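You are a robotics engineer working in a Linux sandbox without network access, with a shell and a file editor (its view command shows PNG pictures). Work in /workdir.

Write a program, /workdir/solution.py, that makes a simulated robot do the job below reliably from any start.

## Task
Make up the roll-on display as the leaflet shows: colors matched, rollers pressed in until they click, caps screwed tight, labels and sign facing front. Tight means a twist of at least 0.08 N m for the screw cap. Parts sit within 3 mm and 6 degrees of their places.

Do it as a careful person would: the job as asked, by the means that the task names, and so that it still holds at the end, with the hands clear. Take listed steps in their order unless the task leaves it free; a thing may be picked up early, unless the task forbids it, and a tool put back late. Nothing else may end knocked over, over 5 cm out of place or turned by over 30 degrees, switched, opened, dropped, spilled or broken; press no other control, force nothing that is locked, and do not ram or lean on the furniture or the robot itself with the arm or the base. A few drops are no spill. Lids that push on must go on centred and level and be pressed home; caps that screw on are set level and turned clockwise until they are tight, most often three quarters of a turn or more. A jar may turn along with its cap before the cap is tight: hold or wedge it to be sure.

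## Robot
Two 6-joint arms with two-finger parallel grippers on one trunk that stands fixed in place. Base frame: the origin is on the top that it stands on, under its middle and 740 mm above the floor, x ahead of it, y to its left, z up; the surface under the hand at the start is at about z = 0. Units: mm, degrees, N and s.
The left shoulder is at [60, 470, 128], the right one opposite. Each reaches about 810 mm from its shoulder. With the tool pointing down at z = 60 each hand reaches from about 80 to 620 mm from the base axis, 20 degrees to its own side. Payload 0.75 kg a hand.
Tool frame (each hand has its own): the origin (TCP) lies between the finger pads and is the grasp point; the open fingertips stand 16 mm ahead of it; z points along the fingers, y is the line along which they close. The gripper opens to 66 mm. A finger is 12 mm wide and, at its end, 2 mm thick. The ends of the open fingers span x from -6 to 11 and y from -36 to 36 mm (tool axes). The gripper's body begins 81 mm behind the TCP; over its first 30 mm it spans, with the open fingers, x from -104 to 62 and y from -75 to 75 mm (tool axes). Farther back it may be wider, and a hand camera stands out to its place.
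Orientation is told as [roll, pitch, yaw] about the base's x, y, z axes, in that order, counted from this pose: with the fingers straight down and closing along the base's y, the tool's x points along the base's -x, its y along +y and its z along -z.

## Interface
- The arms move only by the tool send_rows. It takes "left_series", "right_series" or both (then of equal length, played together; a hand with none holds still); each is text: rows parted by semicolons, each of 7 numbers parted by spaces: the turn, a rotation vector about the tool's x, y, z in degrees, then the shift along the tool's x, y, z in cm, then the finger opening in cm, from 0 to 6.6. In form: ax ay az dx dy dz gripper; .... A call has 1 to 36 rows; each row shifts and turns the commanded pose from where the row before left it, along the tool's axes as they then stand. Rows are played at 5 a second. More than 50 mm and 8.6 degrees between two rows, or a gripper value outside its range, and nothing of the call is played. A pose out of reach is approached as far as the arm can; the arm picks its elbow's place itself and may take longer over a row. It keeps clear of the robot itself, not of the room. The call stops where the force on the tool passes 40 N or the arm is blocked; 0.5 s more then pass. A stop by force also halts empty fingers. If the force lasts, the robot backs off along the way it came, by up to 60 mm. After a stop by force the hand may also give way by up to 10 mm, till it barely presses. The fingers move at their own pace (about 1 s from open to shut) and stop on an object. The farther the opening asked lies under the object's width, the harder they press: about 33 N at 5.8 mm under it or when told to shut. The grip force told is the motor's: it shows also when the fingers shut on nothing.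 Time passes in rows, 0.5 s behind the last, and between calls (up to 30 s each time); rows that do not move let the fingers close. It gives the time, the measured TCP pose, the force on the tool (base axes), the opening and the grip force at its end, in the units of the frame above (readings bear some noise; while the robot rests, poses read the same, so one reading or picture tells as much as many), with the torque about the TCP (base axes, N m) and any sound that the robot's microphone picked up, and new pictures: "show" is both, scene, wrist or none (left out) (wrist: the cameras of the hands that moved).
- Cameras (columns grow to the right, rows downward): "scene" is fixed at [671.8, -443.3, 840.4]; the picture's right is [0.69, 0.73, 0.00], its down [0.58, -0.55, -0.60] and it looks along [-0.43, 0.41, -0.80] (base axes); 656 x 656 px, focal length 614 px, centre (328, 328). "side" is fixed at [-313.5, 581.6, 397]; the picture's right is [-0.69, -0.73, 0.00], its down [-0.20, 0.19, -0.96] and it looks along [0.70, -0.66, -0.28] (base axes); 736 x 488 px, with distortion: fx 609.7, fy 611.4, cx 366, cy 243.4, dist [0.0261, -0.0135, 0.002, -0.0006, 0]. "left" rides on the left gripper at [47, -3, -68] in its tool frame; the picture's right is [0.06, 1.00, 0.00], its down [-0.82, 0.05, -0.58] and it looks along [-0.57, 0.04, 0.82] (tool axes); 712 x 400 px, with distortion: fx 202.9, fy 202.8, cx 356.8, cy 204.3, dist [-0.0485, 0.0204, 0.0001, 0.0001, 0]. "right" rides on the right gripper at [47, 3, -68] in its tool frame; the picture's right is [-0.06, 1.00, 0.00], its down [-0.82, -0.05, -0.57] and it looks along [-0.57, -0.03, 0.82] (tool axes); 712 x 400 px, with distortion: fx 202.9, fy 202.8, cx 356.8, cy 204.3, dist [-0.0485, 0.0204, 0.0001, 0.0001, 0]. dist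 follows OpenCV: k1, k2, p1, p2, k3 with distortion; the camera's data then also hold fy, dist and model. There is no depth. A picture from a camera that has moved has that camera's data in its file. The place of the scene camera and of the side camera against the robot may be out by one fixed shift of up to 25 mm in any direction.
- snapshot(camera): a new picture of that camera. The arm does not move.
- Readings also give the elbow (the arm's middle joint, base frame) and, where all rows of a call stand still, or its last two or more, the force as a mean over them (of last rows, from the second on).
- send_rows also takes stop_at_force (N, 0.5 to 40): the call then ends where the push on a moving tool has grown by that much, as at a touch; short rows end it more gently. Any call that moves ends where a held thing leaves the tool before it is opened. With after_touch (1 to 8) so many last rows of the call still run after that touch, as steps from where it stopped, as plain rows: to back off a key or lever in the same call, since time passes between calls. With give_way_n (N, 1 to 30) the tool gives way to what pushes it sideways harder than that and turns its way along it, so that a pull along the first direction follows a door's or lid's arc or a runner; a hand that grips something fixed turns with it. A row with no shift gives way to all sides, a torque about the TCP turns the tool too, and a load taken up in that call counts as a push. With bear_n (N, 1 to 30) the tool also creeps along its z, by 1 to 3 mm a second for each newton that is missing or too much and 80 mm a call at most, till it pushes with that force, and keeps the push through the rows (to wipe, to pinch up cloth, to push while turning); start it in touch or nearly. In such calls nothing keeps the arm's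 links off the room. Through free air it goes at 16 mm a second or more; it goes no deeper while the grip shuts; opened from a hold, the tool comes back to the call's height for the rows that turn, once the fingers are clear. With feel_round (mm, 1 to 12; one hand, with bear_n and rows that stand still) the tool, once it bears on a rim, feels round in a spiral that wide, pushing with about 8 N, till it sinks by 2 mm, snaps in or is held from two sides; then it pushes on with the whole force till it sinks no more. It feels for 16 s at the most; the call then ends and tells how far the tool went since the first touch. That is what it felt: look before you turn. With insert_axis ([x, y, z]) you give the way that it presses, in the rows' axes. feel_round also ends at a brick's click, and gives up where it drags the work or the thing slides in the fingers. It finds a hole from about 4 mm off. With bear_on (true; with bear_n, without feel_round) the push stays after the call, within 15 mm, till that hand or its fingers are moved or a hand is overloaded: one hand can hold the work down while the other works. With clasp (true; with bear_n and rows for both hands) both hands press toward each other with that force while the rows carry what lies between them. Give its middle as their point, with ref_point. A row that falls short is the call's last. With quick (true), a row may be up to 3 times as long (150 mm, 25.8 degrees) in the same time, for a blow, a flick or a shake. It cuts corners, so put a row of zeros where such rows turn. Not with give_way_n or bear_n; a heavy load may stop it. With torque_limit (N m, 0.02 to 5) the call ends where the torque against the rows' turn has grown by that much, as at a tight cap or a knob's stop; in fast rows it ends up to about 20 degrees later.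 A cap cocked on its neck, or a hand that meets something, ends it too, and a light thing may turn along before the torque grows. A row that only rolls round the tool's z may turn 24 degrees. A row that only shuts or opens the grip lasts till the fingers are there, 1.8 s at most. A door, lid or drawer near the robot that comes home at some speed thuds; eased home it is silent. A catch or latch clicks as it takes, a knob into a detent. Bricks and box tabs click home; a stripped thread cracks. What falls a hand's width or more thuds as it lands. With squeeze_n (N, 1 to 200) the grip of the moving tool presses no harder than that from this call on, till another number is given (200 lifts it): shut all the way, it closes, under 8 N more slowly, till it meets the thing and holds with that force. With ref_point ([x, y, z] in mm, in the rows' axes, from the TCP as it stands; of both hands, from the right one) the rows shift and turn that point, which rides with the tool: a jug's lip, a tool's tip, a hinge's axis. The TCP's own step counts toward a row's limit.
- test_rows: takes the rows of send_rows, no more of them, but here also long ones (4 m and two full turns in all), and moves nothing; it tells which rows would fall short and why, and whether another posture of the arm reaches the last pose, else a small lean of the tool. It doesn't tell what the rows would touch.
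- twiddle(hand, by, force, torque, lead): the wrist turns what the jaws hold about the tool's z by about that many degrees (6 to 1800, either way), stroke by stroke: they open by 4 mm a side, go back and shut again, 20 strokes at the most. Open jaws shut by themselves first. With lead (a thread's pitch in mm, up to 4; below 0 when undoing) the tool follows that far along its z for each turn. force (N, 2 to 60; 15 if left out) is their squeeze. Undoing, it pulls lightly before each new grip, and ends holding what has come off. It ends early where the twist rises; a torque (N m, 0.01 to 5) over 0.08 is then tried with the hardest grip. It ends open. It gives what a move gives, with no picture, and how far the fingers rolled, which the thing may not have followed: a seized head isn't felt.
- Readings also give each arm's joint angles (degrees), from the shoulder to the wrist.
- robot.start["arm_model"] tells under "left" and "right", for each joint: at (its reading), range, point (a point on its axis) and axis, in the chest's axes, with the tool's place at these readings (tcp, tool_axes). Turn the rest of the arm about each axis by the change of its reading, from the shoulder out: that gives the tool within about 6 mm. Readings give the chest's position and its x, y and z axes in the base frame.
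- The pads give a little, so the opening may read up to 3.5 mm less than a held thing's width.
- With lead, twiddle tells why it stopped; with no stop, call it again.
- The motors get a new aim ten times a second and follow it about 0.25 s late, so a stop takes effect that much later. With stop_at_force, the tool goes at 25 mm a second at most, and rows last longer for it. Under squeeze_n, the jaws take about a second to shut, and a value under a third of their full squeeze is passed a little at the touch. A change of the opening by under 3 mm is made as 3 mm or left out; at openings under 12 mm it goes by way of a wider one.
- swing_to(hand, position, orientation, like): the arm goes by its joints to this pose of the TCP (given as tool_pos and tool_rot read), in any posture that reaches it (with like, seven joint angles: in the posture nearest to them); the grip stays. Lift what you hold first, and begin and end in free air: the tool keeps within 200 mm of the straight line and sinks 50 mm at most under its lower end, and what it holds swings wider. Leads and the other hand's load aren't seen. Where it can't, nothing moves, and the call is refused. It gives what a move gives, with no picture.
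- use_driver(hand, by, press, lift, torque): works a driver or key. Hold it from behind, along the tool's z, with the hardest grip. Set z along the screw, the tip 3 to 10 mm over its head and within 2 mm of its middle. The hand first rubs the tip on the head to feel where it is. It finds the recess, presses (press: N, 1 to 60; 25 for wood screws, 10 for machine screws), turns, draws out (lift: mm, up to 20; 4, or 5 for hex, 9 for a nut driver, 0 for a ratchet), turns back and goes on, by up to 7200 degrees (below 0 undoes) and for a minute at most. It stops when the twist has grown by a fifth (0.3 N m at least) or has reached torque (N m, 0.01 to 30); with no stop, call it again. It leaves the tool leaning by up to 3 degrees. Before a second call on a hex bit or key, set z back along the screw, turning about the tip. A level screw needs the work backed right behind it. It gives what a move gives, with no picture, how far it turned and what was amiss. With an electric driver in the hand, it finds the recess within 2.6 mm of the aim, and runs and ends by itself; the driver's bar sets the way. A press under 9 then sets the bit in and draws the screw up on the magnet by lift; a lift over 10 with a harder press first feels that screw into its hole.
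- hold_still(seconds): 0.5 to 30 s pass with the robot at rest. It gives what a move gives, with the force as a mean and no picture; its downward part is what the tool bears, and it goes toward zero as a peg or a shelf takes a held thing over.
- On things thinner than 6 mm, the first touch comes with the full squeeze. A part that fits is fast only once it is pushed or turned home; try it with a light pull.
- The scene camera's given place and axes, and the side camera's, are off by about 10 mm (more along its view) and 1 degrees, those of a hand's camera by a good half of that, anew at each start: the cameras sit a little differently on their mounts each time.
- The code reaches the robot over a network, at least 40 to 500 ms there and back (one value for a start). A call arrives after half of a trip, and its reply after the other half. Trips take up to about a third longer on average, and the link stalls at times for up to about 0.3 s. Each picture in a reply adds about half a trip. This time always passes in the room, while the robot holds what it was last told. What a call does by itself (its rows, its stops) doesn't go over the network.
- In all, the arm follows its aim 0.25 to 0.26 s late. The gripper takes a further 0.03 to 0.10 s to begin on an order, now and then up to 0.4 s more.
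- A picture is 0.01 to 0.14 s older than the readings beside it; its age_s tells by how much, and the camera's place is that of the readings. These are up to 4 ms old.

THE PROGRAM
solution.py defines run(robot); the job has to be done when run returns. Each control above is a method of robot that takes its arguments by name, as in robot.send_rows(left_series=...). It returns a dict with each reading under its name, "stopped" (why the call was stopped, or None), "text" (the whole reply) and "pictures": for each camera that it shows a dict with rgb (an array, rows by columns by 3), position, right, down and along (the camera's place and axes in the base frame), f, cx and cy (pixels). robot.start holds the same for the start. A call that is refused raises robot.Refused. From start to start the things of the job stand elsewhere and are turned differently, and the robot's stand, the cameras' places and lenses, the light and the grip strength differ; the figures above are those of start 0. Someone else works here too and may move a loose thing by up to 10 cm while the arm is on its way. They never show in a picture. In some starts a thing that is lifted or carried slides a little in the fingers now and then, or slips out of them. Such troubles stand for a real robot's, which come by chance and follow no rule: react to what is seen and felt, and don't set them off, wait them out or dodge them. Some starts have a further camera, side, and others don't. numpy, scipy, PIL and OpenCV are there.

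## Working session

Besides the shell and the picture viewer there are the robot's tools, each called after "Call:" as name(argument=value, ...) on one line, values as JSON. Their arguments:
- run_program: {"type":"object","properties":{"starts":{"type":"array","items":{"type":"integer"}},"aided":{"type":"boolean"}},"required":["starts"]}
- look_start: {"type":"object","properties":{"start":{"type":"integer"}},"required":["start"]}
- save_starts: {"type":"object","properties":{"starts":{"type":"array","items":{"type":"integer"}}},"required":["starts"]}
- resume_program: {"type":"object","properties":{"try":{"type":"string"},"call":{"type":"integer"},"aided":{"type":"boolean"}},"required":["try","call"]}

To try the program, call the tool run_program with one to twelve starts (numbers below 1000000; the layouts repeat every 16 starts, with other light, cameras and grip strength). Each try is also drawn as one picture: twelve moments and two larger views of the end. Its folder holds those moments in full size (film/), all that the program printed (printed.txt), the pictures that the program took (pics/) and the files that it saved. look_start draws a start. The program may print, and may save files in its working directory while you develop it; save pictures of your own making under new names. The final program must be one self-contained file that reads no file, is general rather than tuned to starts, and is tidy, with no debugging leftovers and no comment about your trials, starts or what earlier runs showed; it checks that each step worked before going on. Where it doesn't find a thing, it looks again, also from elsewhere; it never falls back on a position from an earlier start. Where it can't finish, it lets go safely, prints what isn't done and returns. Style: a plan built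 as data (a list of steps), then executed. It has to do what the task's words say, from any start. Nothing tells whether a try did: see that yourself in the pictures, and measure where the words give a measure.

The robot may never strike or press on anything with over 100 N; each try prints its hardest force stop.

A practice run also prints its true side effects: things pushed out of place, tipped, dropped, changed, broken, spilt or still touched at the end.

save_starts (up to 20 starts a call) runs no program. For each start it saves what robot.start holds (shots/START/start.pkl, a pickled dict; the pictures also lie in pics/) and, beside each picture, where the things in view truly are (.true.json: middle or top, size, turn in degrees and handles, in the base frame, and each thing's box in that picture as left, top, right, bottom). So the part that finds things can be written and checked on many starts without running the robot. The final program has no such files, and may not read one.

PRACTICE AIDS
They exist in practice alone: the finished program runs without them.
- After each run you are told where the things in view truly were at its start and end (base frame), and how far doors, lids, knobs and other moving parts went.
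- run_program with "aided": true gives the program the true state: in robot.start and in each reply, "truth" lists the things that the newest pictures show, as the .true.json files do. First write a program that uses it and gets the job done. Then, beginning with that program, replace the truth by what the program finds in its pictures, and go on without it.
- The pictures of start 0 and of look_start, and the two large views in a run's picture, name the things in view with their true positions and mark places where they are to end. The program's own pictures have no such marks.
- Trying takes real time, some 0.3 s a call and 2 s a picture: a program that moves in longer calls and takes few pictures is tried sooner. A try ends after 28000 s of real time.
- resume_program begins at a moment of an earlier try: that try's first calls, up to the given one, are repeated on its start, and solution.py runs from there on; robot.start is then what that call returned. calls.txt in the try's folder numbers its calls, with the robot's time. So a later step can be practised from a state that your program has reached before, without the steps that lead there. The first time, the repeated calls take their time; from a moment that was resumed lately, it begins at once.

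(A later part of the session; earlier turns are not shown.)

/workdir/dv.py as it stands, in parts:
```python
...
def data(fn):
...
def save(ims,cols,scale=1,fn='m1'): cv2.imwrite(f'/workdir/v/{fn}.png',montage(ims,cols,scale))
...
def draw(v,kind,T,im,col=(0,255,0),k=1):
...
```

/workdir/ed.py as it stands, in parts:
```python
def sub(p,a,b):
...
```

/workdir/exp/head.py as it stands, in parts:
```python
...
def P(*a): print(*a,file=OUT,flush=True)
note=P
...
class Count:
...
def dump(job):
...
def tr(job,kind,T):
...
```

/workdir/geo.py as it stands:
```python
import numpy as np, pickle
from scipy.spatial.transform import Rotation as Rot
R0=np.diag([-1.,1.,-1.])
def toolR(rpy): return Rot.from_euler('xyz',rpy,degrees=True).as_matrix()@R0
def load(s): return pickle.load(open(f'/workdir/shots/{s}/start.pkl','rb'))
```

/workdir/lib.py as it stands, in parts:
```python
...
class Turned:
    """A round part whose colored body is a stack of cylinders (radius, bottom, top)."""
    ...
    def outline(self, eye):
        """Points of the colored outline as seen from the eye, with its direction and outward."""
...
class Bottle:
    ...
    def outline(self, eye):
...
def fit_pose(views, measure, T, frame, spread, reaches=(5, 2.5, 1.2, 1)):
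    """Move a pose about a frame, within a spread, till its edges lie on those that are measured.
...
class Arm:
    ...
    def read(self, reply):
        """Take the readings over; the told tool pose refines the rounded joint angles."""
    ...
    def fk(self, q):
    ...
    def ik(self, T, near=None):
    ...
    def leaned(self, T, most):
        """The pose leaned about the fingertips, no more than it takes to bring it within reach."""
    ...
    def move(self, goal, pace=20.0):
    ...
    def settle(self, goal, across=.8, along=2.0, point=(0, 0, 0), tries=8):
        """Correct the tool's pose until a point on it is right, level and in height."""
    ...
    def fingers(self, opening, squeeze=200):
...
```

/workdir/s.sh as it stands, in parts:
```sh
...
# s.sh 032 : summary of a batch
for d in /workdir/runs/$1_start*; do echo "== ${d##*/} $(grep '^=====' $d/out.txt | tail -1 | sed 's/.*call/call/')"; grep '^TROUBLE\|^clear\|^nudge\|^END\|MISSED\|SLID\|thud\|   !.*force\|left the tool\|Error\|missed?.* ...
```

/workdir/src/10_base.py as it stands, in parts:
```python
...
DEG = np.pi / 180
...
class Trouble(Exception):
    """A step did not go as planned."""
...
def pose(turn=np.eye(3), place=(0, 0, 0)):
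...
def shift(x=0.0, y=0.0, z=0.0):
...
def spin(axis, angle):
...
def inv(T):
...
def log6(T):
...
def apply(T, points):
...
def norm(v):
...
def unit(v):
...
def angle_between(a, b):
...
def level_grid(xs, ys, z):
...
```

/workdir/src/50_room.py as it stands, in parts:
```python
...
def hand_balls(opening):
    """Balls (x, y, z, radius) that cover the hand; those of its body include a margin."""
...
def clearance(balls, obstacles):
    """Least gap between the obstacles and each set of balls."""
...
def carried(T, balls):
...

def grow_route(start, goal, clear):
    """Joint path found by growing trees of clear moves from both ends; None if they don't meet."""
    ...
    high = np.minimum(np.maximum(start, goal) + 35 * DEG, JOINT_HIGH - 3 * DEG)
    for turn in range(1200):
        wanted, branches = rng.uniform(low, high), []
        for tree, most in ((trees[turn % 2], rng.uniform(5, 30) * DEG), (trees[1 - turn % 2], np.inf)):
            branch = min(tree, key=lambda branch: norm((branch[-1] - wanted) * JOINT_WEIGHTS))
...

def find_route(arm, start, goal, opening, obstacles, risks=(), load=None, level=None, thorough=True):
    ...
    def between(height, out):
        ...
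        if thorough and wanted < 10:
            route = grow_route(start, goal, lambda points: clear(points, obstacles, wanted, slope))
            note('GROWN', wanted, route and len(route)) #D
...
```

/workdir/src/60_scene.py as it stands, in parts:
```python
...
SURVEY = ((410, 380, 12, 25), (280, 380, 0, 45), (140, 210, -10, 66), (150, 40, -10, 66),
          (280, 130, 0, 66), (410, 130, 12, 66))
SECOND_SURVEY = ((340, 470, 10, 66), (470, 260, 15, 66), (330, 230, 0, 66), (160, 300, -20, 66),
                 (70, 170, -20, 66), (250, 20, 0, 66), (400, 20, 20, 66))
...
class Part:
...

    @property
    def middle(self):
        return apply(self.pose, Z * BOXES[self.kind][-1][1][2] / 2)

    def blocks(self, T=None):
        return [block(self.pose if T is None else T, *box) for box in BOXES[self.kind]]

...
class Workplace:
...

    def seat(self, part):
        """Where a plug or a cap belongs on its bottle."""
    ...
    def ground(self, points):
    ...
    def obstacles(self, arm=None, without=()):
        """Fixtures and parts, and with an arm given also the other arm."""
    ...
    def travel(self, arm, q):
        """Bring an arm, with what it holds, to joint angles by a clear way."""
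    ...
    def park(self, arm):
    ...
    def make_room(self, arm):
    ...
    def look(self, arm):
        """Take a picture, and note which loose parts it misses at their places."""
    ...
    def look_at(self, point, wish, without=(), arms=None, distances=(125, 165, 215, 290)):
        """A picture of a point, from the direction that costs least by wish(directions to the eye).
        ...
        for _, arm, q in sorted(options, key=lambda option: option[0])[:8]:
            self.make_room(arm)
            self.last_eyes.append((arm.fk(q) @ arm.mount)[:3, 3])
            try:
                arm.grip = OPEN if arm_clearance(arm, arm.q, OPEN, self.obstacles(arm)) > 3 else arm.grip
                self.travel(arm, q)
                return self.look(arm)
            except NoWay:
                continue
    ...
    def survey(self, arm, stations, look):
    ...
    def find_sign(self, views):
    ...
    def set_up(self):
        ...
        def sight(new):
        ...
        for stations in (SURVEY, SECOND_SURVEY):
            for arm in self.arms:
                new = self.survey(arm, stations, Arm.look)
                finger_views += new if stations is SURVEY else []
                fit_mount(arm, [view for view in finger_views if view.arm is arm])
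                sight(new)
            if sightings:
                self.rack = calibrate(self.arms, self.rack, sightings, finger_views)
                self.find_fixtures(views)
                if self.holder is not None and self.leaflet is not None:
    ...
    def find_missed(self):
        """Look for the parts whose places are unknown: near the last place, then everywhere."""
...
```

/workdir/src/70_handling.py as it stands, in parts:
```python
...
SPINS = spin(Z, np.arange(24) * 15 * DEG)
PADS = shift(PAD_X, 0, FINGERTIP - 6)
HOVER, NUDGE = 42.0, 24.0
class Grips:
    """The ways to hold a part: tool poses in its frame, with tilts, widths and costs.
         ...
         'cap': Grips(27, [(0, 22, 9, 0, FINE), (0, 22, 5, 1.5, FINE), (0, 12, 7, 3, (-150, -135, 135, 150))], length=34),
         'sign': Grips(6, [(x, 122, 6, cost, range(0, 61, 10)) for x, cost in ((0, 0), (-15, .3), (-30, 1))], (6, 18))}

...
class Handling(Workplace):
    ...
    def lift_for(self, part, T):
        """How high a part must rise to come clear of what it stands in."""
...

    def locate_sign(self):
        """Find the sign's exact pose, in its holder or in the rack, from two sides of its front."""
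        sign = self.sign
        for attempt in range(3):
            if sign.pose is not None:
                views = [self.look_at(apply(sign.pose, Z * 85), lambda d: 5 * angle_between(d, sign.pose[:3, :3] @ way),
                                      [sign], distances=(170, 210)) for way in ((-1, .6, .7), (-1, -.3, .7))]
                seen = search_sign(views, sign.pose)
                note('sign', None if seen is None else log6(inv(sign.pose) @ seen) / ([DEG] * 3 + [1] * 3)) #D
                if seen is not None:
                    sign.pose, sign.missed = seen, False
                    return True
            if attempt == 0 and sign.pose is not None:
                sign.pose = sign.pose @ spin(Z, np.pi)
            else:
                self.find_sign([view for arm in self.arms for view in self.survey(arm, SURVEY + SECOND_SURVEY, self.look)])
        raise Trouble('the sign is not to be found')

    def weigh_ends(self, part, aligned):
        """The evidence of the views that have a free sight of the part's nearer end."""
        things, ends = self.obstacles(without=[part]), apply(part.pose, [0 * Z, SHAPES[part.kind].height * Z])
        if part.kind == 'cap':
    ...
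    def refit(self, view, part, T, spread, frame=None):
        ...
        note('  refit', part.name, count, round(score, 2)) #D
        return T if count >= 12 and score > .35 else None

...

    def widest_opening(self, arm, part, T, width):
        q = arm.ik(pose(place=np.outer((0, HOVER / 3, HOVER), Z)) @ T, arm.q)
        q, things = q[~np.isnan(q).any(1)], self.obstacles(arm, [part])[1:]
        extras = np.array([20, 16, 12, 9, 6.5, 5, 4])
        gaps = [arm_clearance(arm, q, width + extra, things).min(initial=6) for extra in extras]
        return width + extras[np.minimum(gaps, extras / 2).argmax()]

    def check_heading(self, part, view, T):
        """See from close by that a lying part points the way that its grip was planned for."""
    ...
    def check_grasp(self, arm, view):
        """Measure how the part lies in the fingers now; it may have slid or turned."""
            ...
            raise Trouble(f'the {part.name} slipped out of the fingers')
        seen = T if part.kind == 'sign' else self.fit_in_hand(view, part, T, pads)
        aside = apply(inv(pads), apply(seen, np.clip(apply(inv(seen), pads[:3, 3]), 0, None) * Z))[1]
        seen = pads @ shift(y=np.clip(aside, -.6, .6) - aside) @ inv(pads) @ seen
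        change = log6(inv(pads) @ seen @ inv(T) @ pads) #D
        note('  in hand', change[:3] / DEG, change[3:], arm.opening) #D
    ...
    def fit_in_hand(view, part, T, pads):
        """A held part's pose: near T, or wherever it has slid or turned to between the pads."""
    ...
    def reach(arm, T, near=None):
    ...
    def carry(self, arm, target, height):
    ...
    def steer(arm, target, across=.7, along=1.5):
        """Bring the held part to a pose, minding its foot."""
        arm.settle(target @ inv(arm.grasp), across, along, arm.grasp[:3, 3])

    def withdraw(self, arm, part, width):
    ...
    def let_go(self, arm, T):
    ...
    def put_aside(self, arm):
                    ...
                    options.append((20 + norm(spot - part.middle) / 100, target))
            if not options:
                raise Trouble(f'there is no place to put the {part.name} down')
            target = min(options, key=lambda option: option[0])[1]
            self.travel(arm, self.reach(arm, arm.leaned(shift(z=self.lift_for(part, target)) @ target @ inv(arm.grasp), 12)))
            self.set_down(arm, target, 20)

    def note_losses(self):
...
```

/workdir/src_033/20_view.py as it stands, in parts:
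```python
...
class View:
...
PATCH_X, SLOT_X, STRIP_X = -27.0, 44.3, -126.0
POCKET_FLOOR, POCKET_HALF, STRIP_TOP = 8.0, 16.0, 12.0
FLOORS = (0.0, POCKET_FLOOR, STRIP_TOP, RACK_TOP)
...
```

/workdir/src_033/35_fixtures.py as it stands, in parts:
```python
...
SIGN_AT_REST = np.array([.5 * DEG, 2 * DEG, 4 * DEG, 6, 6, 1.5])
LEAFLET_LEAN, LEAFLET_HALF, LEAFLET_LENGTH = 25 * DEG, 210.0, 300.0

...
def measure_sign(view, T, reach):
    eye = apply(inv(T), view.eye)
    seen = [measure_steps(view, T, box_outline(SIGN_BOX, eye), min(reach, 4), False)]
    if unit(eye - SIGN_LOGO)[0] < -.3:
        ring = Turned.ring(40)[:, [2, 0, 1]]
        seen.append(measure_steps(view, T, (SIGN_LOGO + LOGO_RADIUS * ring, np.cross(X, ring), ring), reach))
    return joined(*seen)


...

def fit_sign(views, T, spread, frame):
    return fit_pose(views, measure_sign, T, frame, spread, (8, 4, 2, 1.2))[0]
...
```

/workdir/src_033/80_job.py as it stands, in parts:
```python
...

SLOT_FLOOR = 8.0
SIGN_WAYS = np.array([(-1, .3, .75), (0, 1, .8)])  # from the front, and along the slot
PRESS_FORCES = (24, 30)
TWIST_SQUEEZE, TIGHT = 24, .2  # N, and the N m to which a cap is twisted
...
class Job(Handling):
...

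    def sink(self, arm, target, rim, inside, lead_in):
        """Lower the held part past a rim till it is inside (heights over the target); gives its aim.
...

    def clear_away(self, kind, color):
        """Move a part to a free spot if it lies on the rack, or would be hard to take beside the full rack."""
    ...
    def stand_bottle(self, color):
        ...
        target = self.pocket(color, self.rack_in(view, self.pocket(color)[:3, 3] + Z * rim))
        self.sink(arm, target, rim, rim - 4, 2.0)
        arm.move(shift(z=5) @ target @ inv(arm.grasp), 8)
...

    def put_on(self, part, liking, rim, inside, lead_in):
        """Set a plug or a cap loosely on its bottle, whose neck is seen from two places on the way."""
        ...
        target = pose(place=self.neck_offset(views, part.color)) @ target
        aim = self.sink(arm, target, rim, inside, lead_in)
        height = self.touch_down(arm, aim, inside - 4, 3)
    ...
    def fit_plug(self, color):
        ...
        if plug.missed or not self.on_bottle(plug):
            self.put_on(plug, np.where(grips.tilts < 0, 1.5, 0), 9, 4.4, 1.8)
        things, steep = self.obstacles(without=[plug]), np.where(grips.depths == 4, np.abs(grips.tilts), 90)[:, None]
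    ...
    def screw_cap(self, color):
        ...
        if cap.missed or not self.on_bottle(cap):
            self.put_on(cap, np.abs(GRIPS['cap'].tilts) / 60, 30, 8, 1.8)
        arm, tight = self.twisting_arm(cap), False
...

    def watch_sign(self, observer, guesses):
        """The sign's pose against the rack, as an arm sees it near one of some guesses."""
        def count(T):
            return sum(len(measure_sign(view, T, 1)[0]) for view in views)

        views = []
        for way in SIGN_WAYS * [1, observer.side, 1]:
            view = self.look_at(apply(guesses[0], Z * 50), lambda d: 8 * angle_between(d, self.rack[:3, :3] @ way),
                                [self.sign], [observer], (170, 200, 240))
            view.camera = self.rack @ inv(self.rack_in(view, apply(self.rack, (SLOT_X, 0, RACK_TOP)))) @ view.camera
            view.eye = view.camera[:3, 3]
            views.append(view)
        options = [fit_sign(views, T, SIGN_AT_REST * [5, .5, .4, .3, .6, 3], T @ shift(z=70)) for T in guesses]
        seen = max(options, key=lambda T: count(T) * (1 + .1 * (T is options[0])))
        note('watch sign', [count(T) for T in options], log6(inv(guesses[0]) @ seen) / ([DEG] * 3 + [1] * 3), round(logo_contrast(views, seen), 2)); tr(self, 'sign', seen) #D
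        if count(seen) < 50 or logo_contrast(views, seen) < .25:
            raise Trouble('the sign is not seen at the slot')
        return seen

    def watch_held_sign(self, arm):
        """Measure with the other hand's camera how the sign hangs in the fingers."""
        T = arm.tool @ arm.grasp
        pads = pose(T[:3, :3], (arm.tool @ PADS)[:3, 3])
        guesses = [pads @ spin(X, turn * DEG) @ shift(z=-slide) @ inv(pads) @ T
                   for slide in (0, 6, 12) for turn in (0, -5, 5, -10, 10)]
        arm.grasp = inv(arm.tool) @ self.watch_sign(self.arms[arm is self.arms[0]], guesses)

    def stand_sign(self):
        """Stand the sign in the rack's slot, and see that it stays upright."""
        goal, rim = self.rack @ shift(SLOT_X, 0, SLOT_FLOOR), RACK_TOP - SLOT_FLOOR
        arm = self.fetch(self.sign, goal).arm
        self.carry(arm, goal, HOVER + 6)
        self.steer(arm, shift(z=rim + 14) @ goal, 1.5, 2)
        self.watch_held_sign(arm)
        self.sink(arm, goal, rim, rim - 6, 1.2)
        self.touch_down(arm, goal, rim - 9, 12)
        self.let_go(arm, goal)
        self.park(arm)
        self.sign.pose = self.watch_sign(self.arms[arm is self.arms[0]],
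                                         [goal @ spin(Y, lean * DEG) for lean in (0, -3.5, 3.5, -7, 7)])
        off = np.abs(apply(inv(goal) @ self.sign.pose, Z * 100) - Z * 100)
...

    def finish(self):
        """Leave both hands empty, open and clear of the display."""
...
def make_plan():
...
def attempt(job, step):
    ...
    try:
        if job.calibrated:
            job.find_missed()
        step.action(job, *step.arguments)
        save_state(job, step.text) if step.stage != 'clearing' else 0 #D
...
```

```bash
cd /workdir; cat > p1.py <<'E'
from ed import *
sub('50_room.py','def grow_route(start, goal, clear):','def grow_route(arm, start, goal, clear):')
sub('50_room.py','''    for turn in range(1200):
        wanted, branches = rng.uniform(low, high), []
''','''    samples = rng.uniform(low, high, (1500, 6))
    for turn, wanted in enumerate(samples[arm.fk(samples)[:, 2, 3] > 150]):
        branches = []
''')
sub('50_room.py','grow_route(start, goal, lambda','grow_route(arm, start, goal, lambda')
# ---- sign measurement
sub('35_fixtures.py','''    seen = [measure_steps(view, T, box_outline(SIGN_BOX, eye), min(reach, 4), False)]
    if unit(eye - SIGN_LOGO)[0] < -.3:
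        ring = Turned.ring(40)[:, [2, 0, 1]]
        seen.append(measure_steps(view, T, (SIGN_LOGO + LOGO_RADIUS * ring, np.cross(X, ring), ring), reach))
    return joined(*seen)
''','''    outline, ring = box_outline(SIGN_BOX, eye), Turned.ring(40)[:, [2, 0, 1]]
    if unit(eye - SIGN_LOGO)[0] > -.3:
        return measure_steps(view, T, outline, min(reach, 4), False)
    outline[0][outline[0][:, 2] > SIGN_BOX[1, 2] - .1, 0] = SIGN_BOX[0, 0]  # the lit top edge may blend with the ground
    return joined(measure_steps(view, T, outline, min(reach, 4), False),
                  measure_steps(view, T, (SIGN_LOGO + LOGO_RADIUS * ring, np.cross(X, ring), ring), reach))
''')
sub('35_fixtures.py','def fit_sign(','''def sign_lean(view, T):
    """How far a sign leans in its slot, from a view of its light top edge over the dark rack."""
    leans = np.arange(-5, 5.1, .25) * DEG
    strips = level_grid(np.array([-5.5, -1.5, 1.5, 5.5]), np.linspace(-45, 45, 19), SIGN_BOX[1, 2]).reshape(-1, 3)
    light = view.colors_at(view.project(apply(T @ spin(Y, leans), strips))).reshape(len(leans), 4, -1).mean(2)
    return leans[(light @ [-1, 1, 1, -1]).argmax()]


def fit_sign(''')
# ---- grips, opening
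sub('70_handling.py',"Grips(6, [(x, 122, 6, cost, range(0, 61, 10)) for x, cost in ((0, 0), (-15, .3), (-30, 1))], (6, 18))}",
    "Grips(6, [(-37, 122, 6, 0, range(-10, 61, 10))], (6, 18))}")
between('70_handling.py','    def widest_opening','    def check_heading','''    def widest_opening(self, arm, part, T, width):
        tools, things = pose(place=np.outer((0, HOVER / 3, HOVER), Z)) @ T, self.obstacles(arm, [part])[1:]
        extras = np.array([20, 16, 12, 9, 6.5, 5, 4])
        gaps = [clearance(carried(tools, hand_balls(width + extra)), things).min() for extra in extras]
        return width + extras[np.minimum(gaps, extras / 2).argmax()]

''')
sub('70_handling.py','''        self.make_room(arm)
        self.travel(arm, self.reach(arm, arm.leaned(shift(z=hover) @ source @ grip, 12), arm.ik(source @ grip)))
        arm.fingers(width and self.widest_opening(arm, part, source @ grip, width))
''','''        self.make_room(arm)
        opening = width and self.widest_opening(arm, part, source @ grip, width)
        arm.fingers(min(opening, arm.grip))
        self.travel(arm, self.reach(arm, arm.leaned(shift(z=hover) @ source @ grip, 12), arm.ik(source @ grip)))
        if opening > arm.grip:
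            arm.fingers(opening)
''')
sub('70_handling.py',"return T if count >= 12 and score > .35 else None","return T if score > (.35 if count >= 12 else .7) else None")
between('70_handling.py','    def locate_sign','    def weigh_ends','''    def locate_sign(self):
        """Find the sign's exact pose, in its holder or in the rack, from two sides of its front."""
        sign = self.sign
        for attempt in range(3):
            if attempt or self.holder is None:
                self.find_sign([view for arm in self.arms for view in self.survey(arm, SURVEY + SECOND_SURVEY, self.look)])
            rests = [self.holder @ shift(z=SIGN_FOOT) @ way for way in SPINS[::12]] if self.holder is not None else []
            last = self.slot if sign.pose is None else sign.pose
            for sign.pose in sorted(rests + [self.slot], key=lambda T: round(norm(T[:2, 3] - last[:2, 3]))):
                with contextlib.suppress(NoWay):
                    views = [self.look_at(apply(sign.pose, Z * 85), lambda d: 8 * angle_between(d, sign.pose[:3, :3] @ way),
                                          [sign], distances=(170, 210)) for way in ((-1, .6, .7), (-1, -.3, .7))]
                    seen = search_sign(views, sign.pose)
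                    note('sign', None if seen is None else log6(inv(sign.pose) @ seen) / ([DEG] * 3 + [1] * 3)) #D
                    if seen is not None:
                        sign.pose, sign.missed = seen, False
                        return True
            sign.pose = last
        raise Trouble('the sign is not to be found')

''')
sub('60_scene.py','    def seat(self, part):','''    @property
    def slot(self):
        """Where the sign belongs."""
        return self.rack @ shift(SLOT_X, 0, SLOT_FLOOR)

    def seat(self, part):''')
sub('20_view.py','POCKET_FLOOR, POCKET_HALF, STRIP_TOP = 8.0, 16.0, 12.0','POCKET_FLOOR, POCKET_HALF, SLOT_FLOOR, STRIP_TOP = 8.0, 16.0, 8.0, 12.0')
sub('80_job.py',"""SLOT_FLOOR = 8.0
SIGN_WAYS = np.array([(-1, .3, .75), (0, 1, .8)])  # from the front, and along the slot
""","""ROUND_SEARCH = 1.9 * np.array([(0, 0), (1, 0), (-1, 0), (0, 1), (0, -1), (2, 0), (-2, 0)])
SLOT_SEARCH = 1.2 * np.array([(0, k) for k in (0, 1, -1, 2, -2, 0, 3, -3)])
SIGN_TILT, SIGN_INSET = 8 * DEG, 6.0  # with which the sign's first corner goes into a slot
""")
sub('70_handling.py','''        """Bring the held part to a pose, minding its foot."""
        arm.settle(target @ inv(arm.grasp), across, along, arm.grasp[:3, 3])
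''','''        """Bring the held part to a pose, minding its foot under the pads."""
        foot = apply(inv(arm.grasp), PADS[:3, 3]) * [1, 1, 0]
        arm.settle(target @ inv(arm.grasp), across, along, apply(arm.grasp, foot))
''')
between('70_handling.py',"        seen = T if part.kind == 'sign' else","        change = log6","""        if part is self.sign:
            seen = fit_pose([view], measure_sign, T, pads, SIGN_ACROSS, (3, 2, 1.2))[0]
        else:
            seen = self.fit_in_hand(view, part, T, pads)
            aside = apply(inv(pads), apply(seen, np.clip(apply(inv(seen), pads[:3, 3]), 0, None) * Z))[1]
            seen = pads @ shift(y=np.clip(aside, -.6, .6) - aside) @ inv(pads) @ seen
""")
sub('35_fixtures.py','LEAFLET_LEAN,','''SIGN_ACROSS = np.array([.3 * DEG, .01 * DEG, .3 * DEG, .01, .3, .01])  # out of the pads' plane, in the tool's axes
SIGN_ALONG = np.array([5 * DEG, .02 * DEG, .02 * DEG, .02, 5, 5])  # in its own plane
LEAFLET_LEAN,''')
between('80_job.py','    def sink(','    def clear_away','''    def sink(self, arm, target, rim, inside, search=ROUND_SEARCH):
        """Lower the held part past a rim till it is inside (heights over the target); gives its aim.

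        Where it rests on the rim, it is lifted and tried a little along or across the line of sight.
        """
        ahead = unit((target[:3, 3] - (target @ inv(arm.grasp) @ arm.mount)[:3, 3]) * [1, 1, 0])
        top, slack = rim, 0
        for along, across in search:
            aim = pose(place=along * ahead + across * np.cross(Z, ahead)) @ target
            self.steer(arm, shift(z=rim + 4) @ aim)
            for height in np.linspace(rim, inside - 3.5, int((rim - inside) / 4) + 3):
                arm.move(shift(z=height) @ aim @ inv(arm.grasp), 6)
                reached = (arm.tool @ arm.grasp)[2, 3] - target[2, 3]
                note('  sink', round(height, 1), (arm.tool @ arm.grasp)[:3, 3] - target[:3, 3], arm.force) #D
                if reached - height > 5:
                    break
            if reached < inside + slack:
                return aim
            note('  MISSED the hole', arm.held.name) #D
            slack = reached - top if 0 < reached - top < 3.5 else slack
            rim = min(rim, max(reached + 2, 9))
            arm.move(shift(z=max(rim, reached) + 7) @ aim @ inv(arm.grasp), 6)
            self.check_grasp(arm, self.look(arm))
        raise Trouble(f'the {arm.held.name} does not go into its place')

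''')
sub('80_job.py','self.sink(arm, target, rim, rim - 4, 2.0)','self.sink(arm, target, rim, rim - 4)')
sub('80_job.py','def put_on(self, part, liking, rim, inside, lead_in):','def put_on(self, part, liking, rim, inside):')
sub('80_job.py','self.sink(arm, target, rim, inside, lead_in)','self.sink(arm, target, rim, inside)')
sub('80_job.py','9, 4.4, 1.8)','9, 4.4)')
sub('80_job.py','30, 8, 1.8)','30, 8)')
between('80_job.py','    def watch_sign','    def finish','''    def watch_sign(self, observer, guesses):
        """The sign's pose in its own plane, as an arm sees it from the front near one of some guesses."""
        front = guesses[0][:3, :3] @ [-1, .15 * observer.side, .75]
        view = self.look_at(apply(guesses[0], Z * 60), lambda d: 16 * angle_between(d, front),
                            [self.sign], [observer], (170, 200, 240))
        view.camera = self.rack @ inv(self.rack_in(view, self.slot[:3, 3])) @ view.camera
        view.eye = view.camera[:3, 3]
        fits = [fit_pose([view], measure_sign, T, T @ shift(z=100), SIGN_ALONG, (8, 4, 2, 1.2)) for T in guesses]
        seen, count = max(fits, key=lambda fit: fit[1] * (1 + .05 * (fit is fits[0])))
        note('watch sign', [fit[1] for fit in fits], log6(inv(guesses[0]) @ seen) / ([DEG] * 3 + [1] * 3), round(logo_contrast([view], seen), 2)); tr(self, 'sign', seen) #D
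        if count < 35 or logo_contrast([view], seen) < .5:
            raise Trouble('the front of the sign is not seen')
        return seen

    def watch_held_sign(self, arm):
        """Measure with the other hand's camera how the sign hangs in the fingers."""
        T = arm.tool @ arm.grasp
        pads = pose(T[:3, :3], (arm.tool @ PADS)[:3, 3])
        guesses = [pads @ spin(X, turn * DEG) @ shift(z=-slide) @ inv(pads) @ T
                   for slide in (0, 7, 14) for turn in (0, -5, 5, -10, 10, -16, 16)]
        arm.grasp = inv(arm.tool) @ self.watch_sign(self.arms[arm is self.arms[0]], guesses)

    def slot_sign(self, arm, goal):
        """Set the held sign in a slot: one corner first, then up against the slot's end, upright and down."""
        def tilted(inset, height, tilt):
            return goal @ corner @ shift(0, -end * inset, height) @ spin(X, -end * tilt) @ inv(corner)

        end = np.sign(inv(arm.grasp)[1, 3])
        corner, rim = shift(y=end * SIGN_BOX[1, 1]), max(self.ground(goal[:3, 3]), HOLDER_BOX[1, 2]) - goal[2, 3]
        self.carry(arm, tilted(SIGN_INSET, 0, SIGN_TILT), HOVER + 6)
        self.steer(arm, tilted(SIGN_INSET, rim + 20, SIGN_TILT), 1.5, 2)
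        self.watch_held_sign(arm)
        self.steer(arm, tilted(SIGN_INSET, rim + 8, SIGN_TILT), 1.5, 2)
        view = self.look(arm)
        self.check_grasp(arm, view)
        self.hide_load(view, arm)
        if self.ground(goal[:3, 3]):
            goal = self.rack_in(view, apply(goal @ corner, Z * rim)) @ inv(self.rack) @ goal
        tr(self, 'sign', arm.tool @ arm.grasp) #D
        target = tilted(SIGN_INSET, 0, SIGN_TILT)
        goal = self.sink(arm, target, rim, rim - 6, SLOT_SEARCH) @ inv(target) @ goal
        for inset, depth, tilt in ((-4, 9, SIGN_TILT), (-4, 9, 0), (-2, 14, 0)):
            arm.move(tilted(inset, rim - depth, tilt) @ inv(arm.grasp), 4)
            note('  slot', log6(inv(goal) @ arm.tool @ arm.grasp) / ([DEG] * 3 + [1] * 3), arm.force) #D
        if self.touch_down(arm, goal, rim - 16, 3) > 5:
            raise Trouble('the sign does not go down into the slot')
        arm.fingers(12)
        arm.settle(goal @ inv(arm.grasp), 1, 3, PADS[:3, 3], 3)
        self.let_go(arm, goal)

    def set_down(self, arm, target, above=3):
        if arm.held is self.sign:
            self.slot_sign(arm, target)
        else:
            super().set_down(arm, target, above)

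    def stand_sign(self):
        """Stand the sign in the rack's slot, and see that it is down, upright and facing front."""
        arm = self.fetch(self.sign, self.slot).arm
        self.slot_sign(arm, self.slot)
        view = self.look_at(apply(self.slot, Z * SIGN_BOX[1, 2]), lambda d: 12 * np.abs(d @ self.slot[:3, 0]) + 3 * angle_between(d, Z),
                            [self.sign], distances=(125, 165))
        lean = sign_lean(view, self.rack_in(view, self.slot[:3, 3]) @ inv(self.rack) @ self.slot)
        self.park(arm)
        off = log6(inv(self.slot) @ self.watch_sign(self.arms[arm is self.arms[0]], [self.slot]))
        note('sign off', lean / DEG, off / ([DEG] * 3 + [1] * 3)) #D
        if abs(lean) > 1.6 * DEG or abs(off[0]) > 2 * DEG or norm(off[3:]) > 5:
            raise Trouble('the sign does not stand upright in its slot')
        self.sign.seated = True

''')
# ---- held guard and put_aside
sub('70_handling.py','''            if not options:
                raise Trouble(f'there is no place to put the {part.name} down')
            target = min(options, key=lambda option: option[0])[1]
            self.travel(arm, self.reach(arm, arm.leaned(shift(z=self.lift_for(part, target)) @ target @ inv(arm.grasp), 12)))
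            self.set_down(arm, target, 20)
''','''            for _, target in sorted(options, key=lambda option: option[0])[:6]:
                try:
                    above = shift(z=self.lift_for(part, target)) @ target @ inv(arm.grasp)
                    self.travel(arm, self.reach(arm, arm.leaned(above, 12)))
                except NoWay:
                    continue
                return self.set_down(arm, target, 20)
            raise Trouble(f'there is no place to put the {part.name} down')
''')
sub('80_job.py','''        if job.calibrated:
            job.find_missed()
''','''        if any(arm.held for arm in job.arms):
            raise Trouble('a hand is not free')
        if job.calibrated:
            job.find_missed()
''')
sub('80_job.py','''        for arm in self.arms:
            with contextlib.suppress(Trouble):
                self.park(arm)
''','''        for arm in self.arms:
            with contextlib.suppress(Trouble):
                if arm.held:
                    below = pose(place=-Z * (arm.tool @ arm.grasp)[2, 3]) @ arm.tool @ arm.grasp
                    self.touch_down(arm, below, (arm.tool @ arm.grasp)[2, 3], 10)
                    self.let_go(arm, arm.tool @ arm.grasp)
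                self.park(arm)
''')
E
python3 p1.py
cat > exp/sg.py <<'E'
def run(robot):
    job=Job(Count(robot)); plan=make_plan()
    assert attempt(job,plan[0])
    for k in range(4):
        job.sign.seated=False
        ok=attempt(job,plan[-1]); P('RESULT',ok); tr(job,'sign',job.sign.pose)
    job.finish(); dump(job)
E
python3 build.py exp/head.py exp/sg.py; python3 -c "import solution" ; timeout 300 python3 t10.py 2>&1 | grep -c NO; grep -n "def level_grid" -A4 src/*.py; grep -n "def apply" -A6 src/10_base.py
```

```text
0
src/10_base.py:95:def level_grid(xs, ys, z):
src/10_base.py-96-    return np.stack(np.broadcast_arrays(xs[:, None], ys, z), -1).astype(float)
src/10_base.py-97-
src/10_base.py-98-
src/10_base.py-99-def solve(misfit, start, scale, soft=1.0, rounds=6):
66:def apply(T, points):
67-    return np.asarray(points, float) @ np.swapaxes(T[..., :3, :3], -1, -2) + (
68-        T[:3, 3] if T.ndim == 2 else T[..., None, :3, 3])
69-
70-
71-def norm(v):
72-    return np.linalg.norm(v, axis=-1)
```

Call:
run_program(starts=[6,13,10,8], aided=true)

```text
start 6: the program ran to its end; ended at 520 s after 282 calls; force stops 0; side effects: none; picture: runs/034_start6/film.png
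truly, at the start (base frame, mm): lavender oil bottle middle [396.0, 352.0, 38.0], turned -33.0 degrees; rose oil bottle middle [229.0, 309.0, 38.0], turned 103.0 degrees; orange oil bottle middle [134.0, 109.0, 38.0], turned 178.0 degrees; lemon oil bottle middle [330.0, 222.0, 38.0], turned 132.0 degrees; mint oil bottle middle [209.0, 228.0, 38.0], turned 71.0 degrees; juniper oil bottle middle [470.0, 251.0, 38.0], turned -48.0 degrees; wooden sign middle [488.0, -346.0, 76.0], turned -67.0 degrees; roller plug middle [430.0, -53.0, 9.0], turned -117.0 degrees; screw cap middle [345.0, -359.0, 17.0], turned -57.0 degrees; roller plug middle [118.0, -64.0, 9.0], turned -82.0 degrees; screw cap middle [349.0, -493.0, 17.0], turned -64.0 degrees; roller plug middle [296.0, -132.0, 9.0], turned -138.0 degrees; screw cap middle [254.0, -235.0, 17.0], turned -62.0 degrees; roller plug middle [265.0, -37.0, 9.0], turned -26.0 degrees; screw cap middle [402.0, -317.0, 17.0], turned -123.0 degrees; roller plug middle [382.0, -265.0, 9.0], turned -75.0 degrees
truly, at the end (base frame, mm): lavender oil bottle middle [396.0, 352.0, 38.0], turned -33.0 degrees; rose oil bottle middle [229.0, 309.0, 38.0], turned 103.0 degrees; orange oil bottle middle [134.0, 109.0, 38.0], turned 178.0 degrees; lemon oil bottle middle [330.0, 222.0, 38.0], turned 132.0 degrees; mint oil bottle middle [209.0, 228.0, 38.0], turned 71.0 degrees; juniper oil bottle middle [470.0, 251.0, 38.0], turned -48.0 degrees; wooden sign middle [395.0, -29.0, 78.0], turned -90.0 degrees; roller plug middle [430.0, -53.0, 9.0], turned -117.0 degrees; screw cap middle [345.0, -359.0, 17.0], turned -57.0 degrees; roller plug middle [118.0, -64.0, 9.0], turned -82.0 degrees; screw cap middle [349.0, -493.0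, 17.0], turned -64.0 degrees; roller plug middle [296.0, -132.0, 9.0], turned -138.0 degrees; screw cap middle [254.0, -235.0, 17.0], turned -62.0 degrees; roller plug middle [265.0, -37.0, 9.0], turned -26.0 degrees; screw cap middle [402.0, -317.0, 17.0], turned -123.0 degrees; roller plug middle [382.0, -265.0, 9.0], turned -75.0 degrees

start 13: the program ran to its end; ended at 486 s after 266 calls; force stops 0; side effects: none; picture: runs/034_start13/film.png
truly, at the start (base frame, mm): lavender oil bottle middle [506.0, 293.0, 38.0], turned 30.0 degrees; rose oil bottle middle [190.0, 347.0, 38.0], turned 12.0 degrees; orange oil bottle middle [401.0, 211.0, 38.0], turned 51.0 degrees; lemon oil bottle middle [340.0, -37.0, 38.0], turned 35.0 degrees; mint oil bottle middle [482.0, 76.0, 38.0], turned 64.0 degrees; juniper oil bottle middle [158.0, 154.0, 38.0], turned -167.0 degrees; wooden sign middle [489.0, -419.0, 76.0], turned -76.0 degrees; roller plug middle [170.0, 24.0, 9.0], turned 21.0 degrees; screw cap middle [467.0, -318.0, 14.0], turned 45.0 degrees; roller plug middle [273.0, 109.0, 9.0], turned -163.0 degrees; screw cap middle [227.0, -424.0, 17.0], turned -77.0 degrees; roller plug middle [251.0, 171.0, 9.0], turned 66.0 degrees; screw cap middle [195.0, -332.0, 14.0], turned -92.0 degrees; roller plug middle [514.0, -67.0, 9.0], turned 19.0 degrees; screw cap middle [409.0, -424.0, 14.0], turned -55.0 degrees; roller plug middle [195.0, -236.0, 9.0], turned 165.0 degrees
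truly, at the end (base frame, mm): lavender oil bottle middle [506.0, 293.0, 38.0], turned 30.0 degrees; rose oil bottle middle [190.0, 347.0, 38.0], turned 12.0 degrees; orange oil bottle middle [401.0, 211.0, 38.0], turned 51.0 degrees; lemon oil bottle middle [340.0, -37.0, 38.0], turned 35.0 degrees; mint oil bottle middle [482.0, 76.0, 38.0], turned 64.0 degrees; juniper oil bottle middle [158.0, 154.0, 38.0], turned -167.0 degrees; wooden sign middle [445.0, -79.0, 78.0], turned -90.0 degrees; roller plug middle [170.0, 24.0, 9.0], turned 21.0 degrees; screw cap middle [467.0, -318.0, 14.0], turned 45.0 degrees; roller plug middle [273.0, 109.0, 9.0], turned -163.0 degrees; screw cap middle [227.0, -424.0, 17.0], turned -77.0 degrees; roller plug middle [251.0, 171.0, 9.0], turned 66.0 degrees; screw cap middle [195.0, -332.0, 14.0], turned -92.0 degrees; roller plug middle [514.0, -67.0, 9.0], turned 19.0 degrees; screw cap middle [409.0, -424.0, 14.0], turned -55.0 degrees; roller plug middle [195.0, -236.0, 9.0], turned 165.0 degrees

start 10: the program ran to its end; ended at 512 s after 238 calls; force stops 0; side effects: none; picture: runs/034_start10/film.png
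truly, at the start (base frame, mm): lavender oil bottle middle [416.0, 400.0, 38.0], turned -110.0 degrees; rose oil bottle middle [148.0, -22.0, 38.0], turned -158.0 degrees; orange oil bottle middle [100.0, 146.0, 38.0], turned 156.0 degrees; lemon oil bottle middle [151.0, 291.0, 38.0], turned 79.0 degrees; mint oil bottle middle [282.0, 250.0, 38.0], turned 93.0 degrees; juniper oil bottle middle [215.0, 420.0, 38.0], turned 75.0 degrees; wooden sign middle [464.0, -355.0, 76.0], turned -84.0 degrees; roller plug middle [459.0, 185.0, 9.0], turned -29.0 degrees; screw cap middle [366.0, -396.0, 17.0], turned -118.0 degrees; roller plug middle [277.0, 90.0, 9.0], turned 140.0 degrees; screw cap middle [250.0, -467.0, 17.0], turned -89.0 degrees; roller plug middle [114.0, -167.0, 9.0], turned -36.0 degrees; screw cap middle [207.0, -242.0, 14.0], turned -111.0 degrees; roller plug middle [286.0, 201.0, 9.0], turned 135.0 degrees; screw cap middle [285.0, -386.0, 17.0], turned -81.0 degrees; roller plug middle [141.0, 43.0, 9.0], turned -81.0 degrees
truly, at the end (base frame, mm): lavender oil bottle middle [416.0, 400.0, 38.0], turned -110.0 degrees; rose oil bottle middle [148.0, -22.0, 38.0], turned -158.0 degrees; orange oil bottle middle [100.0, 146.0, 38.0], turned 156.0 degrees; lemon oil bottle middle [151.0, 291.0, 38.0], turned 79.0 degrees; mint oil bottle middle [282.0, 250.0, 38.0], turned 93.0 degrees; juniper oil bottle middle [215.0, 420.0, 38.0], turned 75.0 degrees; wooden sign middle [395.0, -31.0, 78.0], turned -90.0 degrees; roller plug middle [459.0, 185.0, 9.0], turned -29.0 degrees; screw cap middle [366.0, -396.0, 17.0], turned -118.0 degrees; roller plug middle [277.0, 90.0, 9.0], turned 140.0 degrees; screw cap middle [250.0, -467.0, 17.0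], turned -89.0 degrees; roller plug middle [114.0, -167.0, 9.0], turned -36.0 degrees; screw cap middle [207.0, -242.0, 14.0], turned -111.0 degrees; roller plug middle [286.0, 201.0, 9.0], turned 135.0 degrees; screw cap middle [285.0, -386.0, 17.0], turned -81.0 degrees; roller plug middle [141.0, 43.0, 9.0], turned -81.0 degrees

start 8: the program ran to its end; ended at 587 s after 281 calls; force stops 0; side effects: none; picture: runs/034_start8/film.png
truly, at the start (base frame, mm): lavender oil bottle middle [189.0, 368.0, 38.0], turned 88.0 degrees; rose oil bottle middle [111.0, 180.0, 38.0], turned 68.0 degrees; orange oil bottle middle [455.0, 45.0, 38.0], turned -162.0 degrees; lemon oil bottle middle [394.0, 495.0, 38.0], turned 75.0 degrees; mint oil bottle middle [445.0, 102.0, 38.0], turned -149.0 degrees; juniper oil bottle middle [287.0, 376.0, 38.0], turned -120.0 degrees; wooden sign middle [400.0, -336.0, 76.0], turned -90.0 degrees; roller plug middle [473.0, 318.0, 9.0], turned -48.0 degrees; screw cap middle [330.0, -351.0, 14.0], turned -93.0 degrees; roller plug middle [157.0, -188.0, 9.0], turned -76.0 degrees; screw cap middle [260.0, -447.0, 17.0], turned -111.0 degrees; roller plug middle [272.0, 11.0, 9.0], turned -78.0 degrees; screw cap middle [167.0, -286.0, 17.0], turned -64.0 degrees; roller plug middle [143.0, 8.0, 9.0], turned 94.0 degrees; screw cap middle [313.0, -429.0, 17.0], turned -59.0 degrees; roller plug middle [455.0, -59.0, 9.0], turned -175.0 degrees
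truly, at the end (base frame, mm): lavender oil bottle middle [189.0, 368.0, 38.0], turned 88.0 degrees; rose oil bottle middle [111.0, 180.0, 38.0], turned 68.0 degrees; orange oil bottle middle [455.0, 45.0, 38.0], turned -162.0 degrees; lemon oil bottle middle [394.0, 495.0, 38.0], turned 75.0 degrees; mint oil bottle middle [445.0, 102.0, 38.0], turned -149.0 degrees; juniper oil bottle middle [287.0, 376.0, 38.0], turned -120.0 degrees; wooden sign middle [395.0, -29.0, 78.0], turned -90.0 degrees; roller plug middle [473.0, 318.0, 9.0], turned -48.0 degrees; screw cap middle [330.0, -351.0, 14.0], turned -93.0 degrees; roller plug middle [157.0, -188.0, 9.0], turned -76.0 degrees; screw cap middle [260.0, -447.0, 17.0], turned -111.0 degrees; roller plug middle [272.0, 11.0, 9.0], turned -78.0 degrees; screw cap middle [167.0, -286.0, 17.0], turned -64.0 degrees; roller plug middle [143.0, 8.0, 9.0], turned 94.0 degrees; screw cap middle [313.0, -429.0, 17.0], turned -59.0 degrees; roller plug middle [455.0, -59.0, 9.0], turned -175.0 degrees
```

```bash
cd /workdir; sed -n '/^===== find/,$p' runs/034_start6/out.txt | grep -v '   pic\|hover\|  at' | cut -c1-170 | head -48; for s in 6 13 10 8; do echo "== $s"; grep 'RESULT\|MISSED\|TROUBLE\|sign off\|watch sign\|   !' runs/034_start$s/out.txt | sed 's/\[[0-9, n.pit()]*\] \[/[/' | cut -c1-120; done
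```

```text
===== find the rack and the parts call 70 wall 103
sign [-0.2 -0.3  0.  -1.4  0.4  0.8]
plan sign right direct 0.5 grip 1 tilts [0, 0] [396.4 -30.3   8. ]
  shut 4.9 29.0
  in hand [0.2 0.  0. ] [ 0.  -0.1  0. ] 4.9
  in hand [0.1 0.  0.1] [0.  0.1 0. ] 4.9
GROWN 9 3
  rack 61 [ 1.  -0.1 -0. ]
watch sign [np.int64(113), np.int64(125), np.int64(121), np.int64(37), np.int64(118), np.int64(36), np.int64(53), np.int64(70), np.int64(71), np.int64(118), np.int64(40),
   TRUE sign est [397.8 -34.7 128. ] true [395.0, -34.0, 128.0] tilt 8 yaw -90.0
  in hand [-0.  -0.   0.1] [-0.   0.1 -0. ] 4.9
  rack 25 [ 0.7 -0.1 -0. ]
   TRUE sign est [397.  -35.8 113.6] true [394.0, -34.0, 112.0] tilt 7 yaw -90.0
  sink 22.0 [ 1.3  2.  25.3] [1.4 0.6 1.1]
  sink 18.8 [ 0.7  1.4 21.2] [2.2 2.3 0.2]
  sink 15.7 [ 0.2  0.9 14.8] [1.1 1.5 1.2]
  sink 12.5 [-0.   0.2 12.5] [2.4 2.7 0.3]
  slot [ 7.8  0.1  0.2 -1.7 -2.5 17.4] [5.3 6.9 0.2]
  slot [ 0.1  0.   0.  -0.4 -3.1 12.5] [-4.5 -5.4 -3. ]
  slot [-0.   0.1  0.  -0.2 -1.9  6.7] [1.1 0.7 1.9]
  touch 6.0 [-0.1 -1.5  4.9] [-4.3 -7.  -1.9]
  touch 3.5 [ 1.  -1.   3.8] [ 3.7  3.5 -0.5]
  touch 1.0 [ 1.2 -0.9  1.8] [5.1 4.8 1.3]
  touch -1.5 [ 1.5 -0.4  1.2] [4.3 3.  2. ]
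GROWN 9 5
  rack 33 [ 0.3 -0.1  0. ]
missed? lavender plug False
  rack 52 [ 0.4  0.2 -0.3]
watch sign [np.int64(74)] [ 0.2 -0.   0.   0.   0.8  0.1] 1.0
   TRUE sign est [396.4 -29.8  78.1] true [396.0, -29.0, 78.0] tilt 0 yaw -90.0
sign off 0.75 [ 0.2 -0.   0.   0.   0.8  0.1]
===== stand the sign in its slot call 123 wall 164
RESULT True
   TRUE sign est [397.2 -30.5  78. ] true [396.0, -29.0, 78.0] tilt 0 yaw -90.0
missed? lavender plug False
missed? lavender plug False
sign [-0.  -0.5  0.3  3.   0.6 -0.7]
plan sign right direct 0.44 grip 2 tilts [10, 10] [396.4 -30.3   8. ]
  shut 4.9 28.8
  in hand [0.1 0.  0.3] [ 0.  -0.2 -0. ] 4.9
  in hand [ 0.1  0.  -0.3] [0.  0.2 0. ] 4.9
GROWN 9 3
  rack 50 [ 0.4  0.3 -0.1]
watch sign [np.int64(115), np.int64(117), np.int64(124), np.int64(118), np.int64(72), np.int64(32), np.int64(12), np.int64(117), np.int64(74), np.int64(110), np.int64(33)
   TRUE sign est [396.4 -35.5 127.6] true [392.0, -34.0, 128.0] tilt 8 yaw -90.0
  in hand [-0.2 -0.  -0.1] [-0.   0.1  0. ] 4.9
  rack 25 [ 0.2  0.  -0.2]
   TRUE sign est [394.8 -34.4 116.2] true [393.0, -34.0, 118.0] tilt 8 yaw -90.0
== 6
watch sign [ 0.2  0.  -0.  -0.  -0.6  1.8] 1.0
watch sign [ 0.2 -0.   0.   0.   0.8  0.1] 1.0
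sign off 0.75 [ 0.2 -0.   0.   0.   0.8  0.1]
RESULT True
watch sign [ 0.1  0.  -0.  -0.  -1.4 -0.4] 1.0
watch sign [ 0.1  0.   0.   0.   0.6 -0.2] 1.0
sign off 0.0 [ 0.1  0.   0.   0.   0.6 -0.2]
RESULT True
watch sign [ 0.6 -0.   0.   0.   2.1  4.1] 1.0
watch sign [ 0.1 -0.   0.   0.  -0.2 -0.3] 1.0
sign off 0.0 [ 0.1 -0.   0.   0.  -0.2 -0.3]
RESULT True
watch sign [ 0.2  0.  -0.  -0.   0.2 -0.3] 1.0
watch sign [ 0.1 -0.  -0.   0.   0.5  0.1] 1.0
sign off 2.5 [ 0.1 -0.  -0.   0.   0.5  0.1]
TROUBLE stand the sign in its slot | the sign does not stand upright in its slot
RESULT False
== 13
watch sign [-1.   0.   0.  -0.  -7.8 -9.4] 1.0
watch sign [ 0.2 -0.   0.   0.   0.3 -0.1] 1.0
sign off 0.25 [ 0.2 -0.   0.   0.   0.3 -0.1]
RESULT True
watch sign [ 0.   0.   0.  -0.  -4.4 -0.8] 1.0
watch sign [ 0.3 -0.  -0.   0.   0.7 -0. ] 1.0
sign off -0.25 [ 0.3 -0.  -0.   0.   0.7 -0. ]
RESULT True
watch sign [ 0.3  0.   0.  -0.  -1.4  1.4] 1.0
watch sign [ 0.2 -0.   0.   0.   0.8 -0.3] 1.0
sign off 0.25 [ 0.2 -0.   0.   0.   0.8 -0.3]
RESULT True
watch sign [ 0.   0.   0.  -0.  -4.7  2.2] 1.0
watch sign [ 0.2 -0.  -0.   0.   0.7 -0.2] 1.0
sign off -0.25 [ 0.2 -0.  -0.   0.   0.7 -0.2]
RESULT True
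== 10
watch sign [ 0.2  0.  -0.   0.  -0.8  1.9] 1.0
watch sign [ 0.  -0.   0.   0.  -0.7 -0.2] 1.0
sign off 0.25 [ 0.  -0.   0.   0.  -0.7 -0.2]
RESULT True
TROUBLE stand the sign in its slot | the sign has left its place
RESULT False
watch sign [-0.1 -0.  -0.   0.   3.5  2.7] 1.0
watch sign [ 0.  -0.   0.   0.   0.4 -0.1] 1.0
sign off 0.0 [ 0.  -0.   0.   0.   0.4 -0.1]
RESULT True
watch sign [ 0.  -0.   0.   0.   5.   2.4] 1.0
watch sign [ 0.1 -0.  -0.   0.  -0.9 -0.1] 1.0
sign off 0.5 [ 0.1 -0.  -0.   0.  -0.9 -0.1]
RESULT True
== 8
watch sign [ 0.1 -0.   0.   0.  -1.1  2. ] 1.0
watch sign [-0.1 -0.  -0.   0.   0.3 -0. ] 1.0
sign off 0.0 [-0.1 -0.  -0.   0.   0.3 -0. ]
RESULT True
watch sign [ 0.5  0.   0.  -0.  -0.8  1.5] 1.0
watch sign [-0.  -0.   0.   0.   0.6 -0.2] 1.0
sign off -0.25 [-0.  -0.   0.   0.   0.6 -0.2]
RESULT True
watch sign [-0.1  0.   0.  -0.  -2.5 -0.9] 1.0
watch sign [-0.  -0.  -0.   0.   0.4  0. ] 1.0
sign off 0.0 [-0.  -0.  -0.   0.   0.4  0. ]
RESULT True
watch sign [-0.3 -0.   0.   0.  -3.4  0.4] 1.0
watch sign [ 0.  -0.   0.   0.   0.5 -0.3] 1.0
sign off -0.25 [ 0.  -0.   0.   0.   0.5 -0.3]
RESULT True
```

```bash
cd /workdir; grep -B9 'sign off 2.5' runs/034_start6/out.txt | cut -c1-150; grep -B9 'has left' runs/034_start10/out.txt | cut -c1-150; cat > t8.py <<'E'
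from dv import *
import sys,re
ims=[]
for run in sys.argv[1:]:
    A,rack,V,extra=data(run); txt=open(f'runs/{run}/out.txt').read()
    for m in re.finditer('sign off',txt):
        i=int(re.findall(r'pic (\d+)',txt[:m.start()])[-2])
        v=V[i]; k=2; T=rack@shift(SLOT_X,0,8)
        im=np.ascontiguousarray(cv2.resize(np.ascontiguousarray(v.rgb[...,::-1]),None,fx=k,fy=k,interpolation=cv2.INTER_CUBIC)); draw(v,'sign',T,im,k=k)
        c=v.project(apply(T,Z*120)[None])[0]; x0,y0=int(np.clip(c[0]-90,0,532)),int(np.clip(c[1]-120,0,160))
        ims.append(im[y0*k:(y0+240)*k,x0*k:(x0+180)*k].copy())
save(ims,4)
E
timeout 100 python3 t8.py 034_start6 034_start13
```

```text
  touch 1.0 [ 0.  -1.   1.7] [3.6 4.2 0.4]
  touch -1.5 [ 0.8  0.1 -1. ] [3.4 2.1 5.7]
GROWN 9 4
   pic 65 call 272
  rack 33 [-4.5 -0.2  0.2]
   pic 66 call 275
  rack 51 [ 0.4  0.  -0.3]
watch sign [np.int64(106)] [ 0.1 -0.  -0.   0.   0.5  0.1] 1.0
   TRUE sign est [396.4 -30.   78.1] true [395.0, -29.0, 78.0] tilt 0 yaw -90.0
sign off 2.5 [ 0.1 -0.  -0.   0.   0.5  0.1]
sign off 0.25 [ 0.  -0.   0.   0.  -0.7 -0.2]
===== stand the sign in its slot call 119 wall 175
RESULT True
   TRUE sign est [397.9 -34.4  78. ] true [395.0, -31.0, 78.0] tilt 0 yaw -90.0
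   pic 37 call 121
   pic 38 call 124
sign [-0.1 -0.1  0.   0.9 -0.9 -0.2]
plan sign right direct 0.38 grip 1 tilts [0, 0] [397.4 -34.4   8. ]
   pic 39 call 128
TROUBLE stand the sign in its slot | the sign has left its place
```

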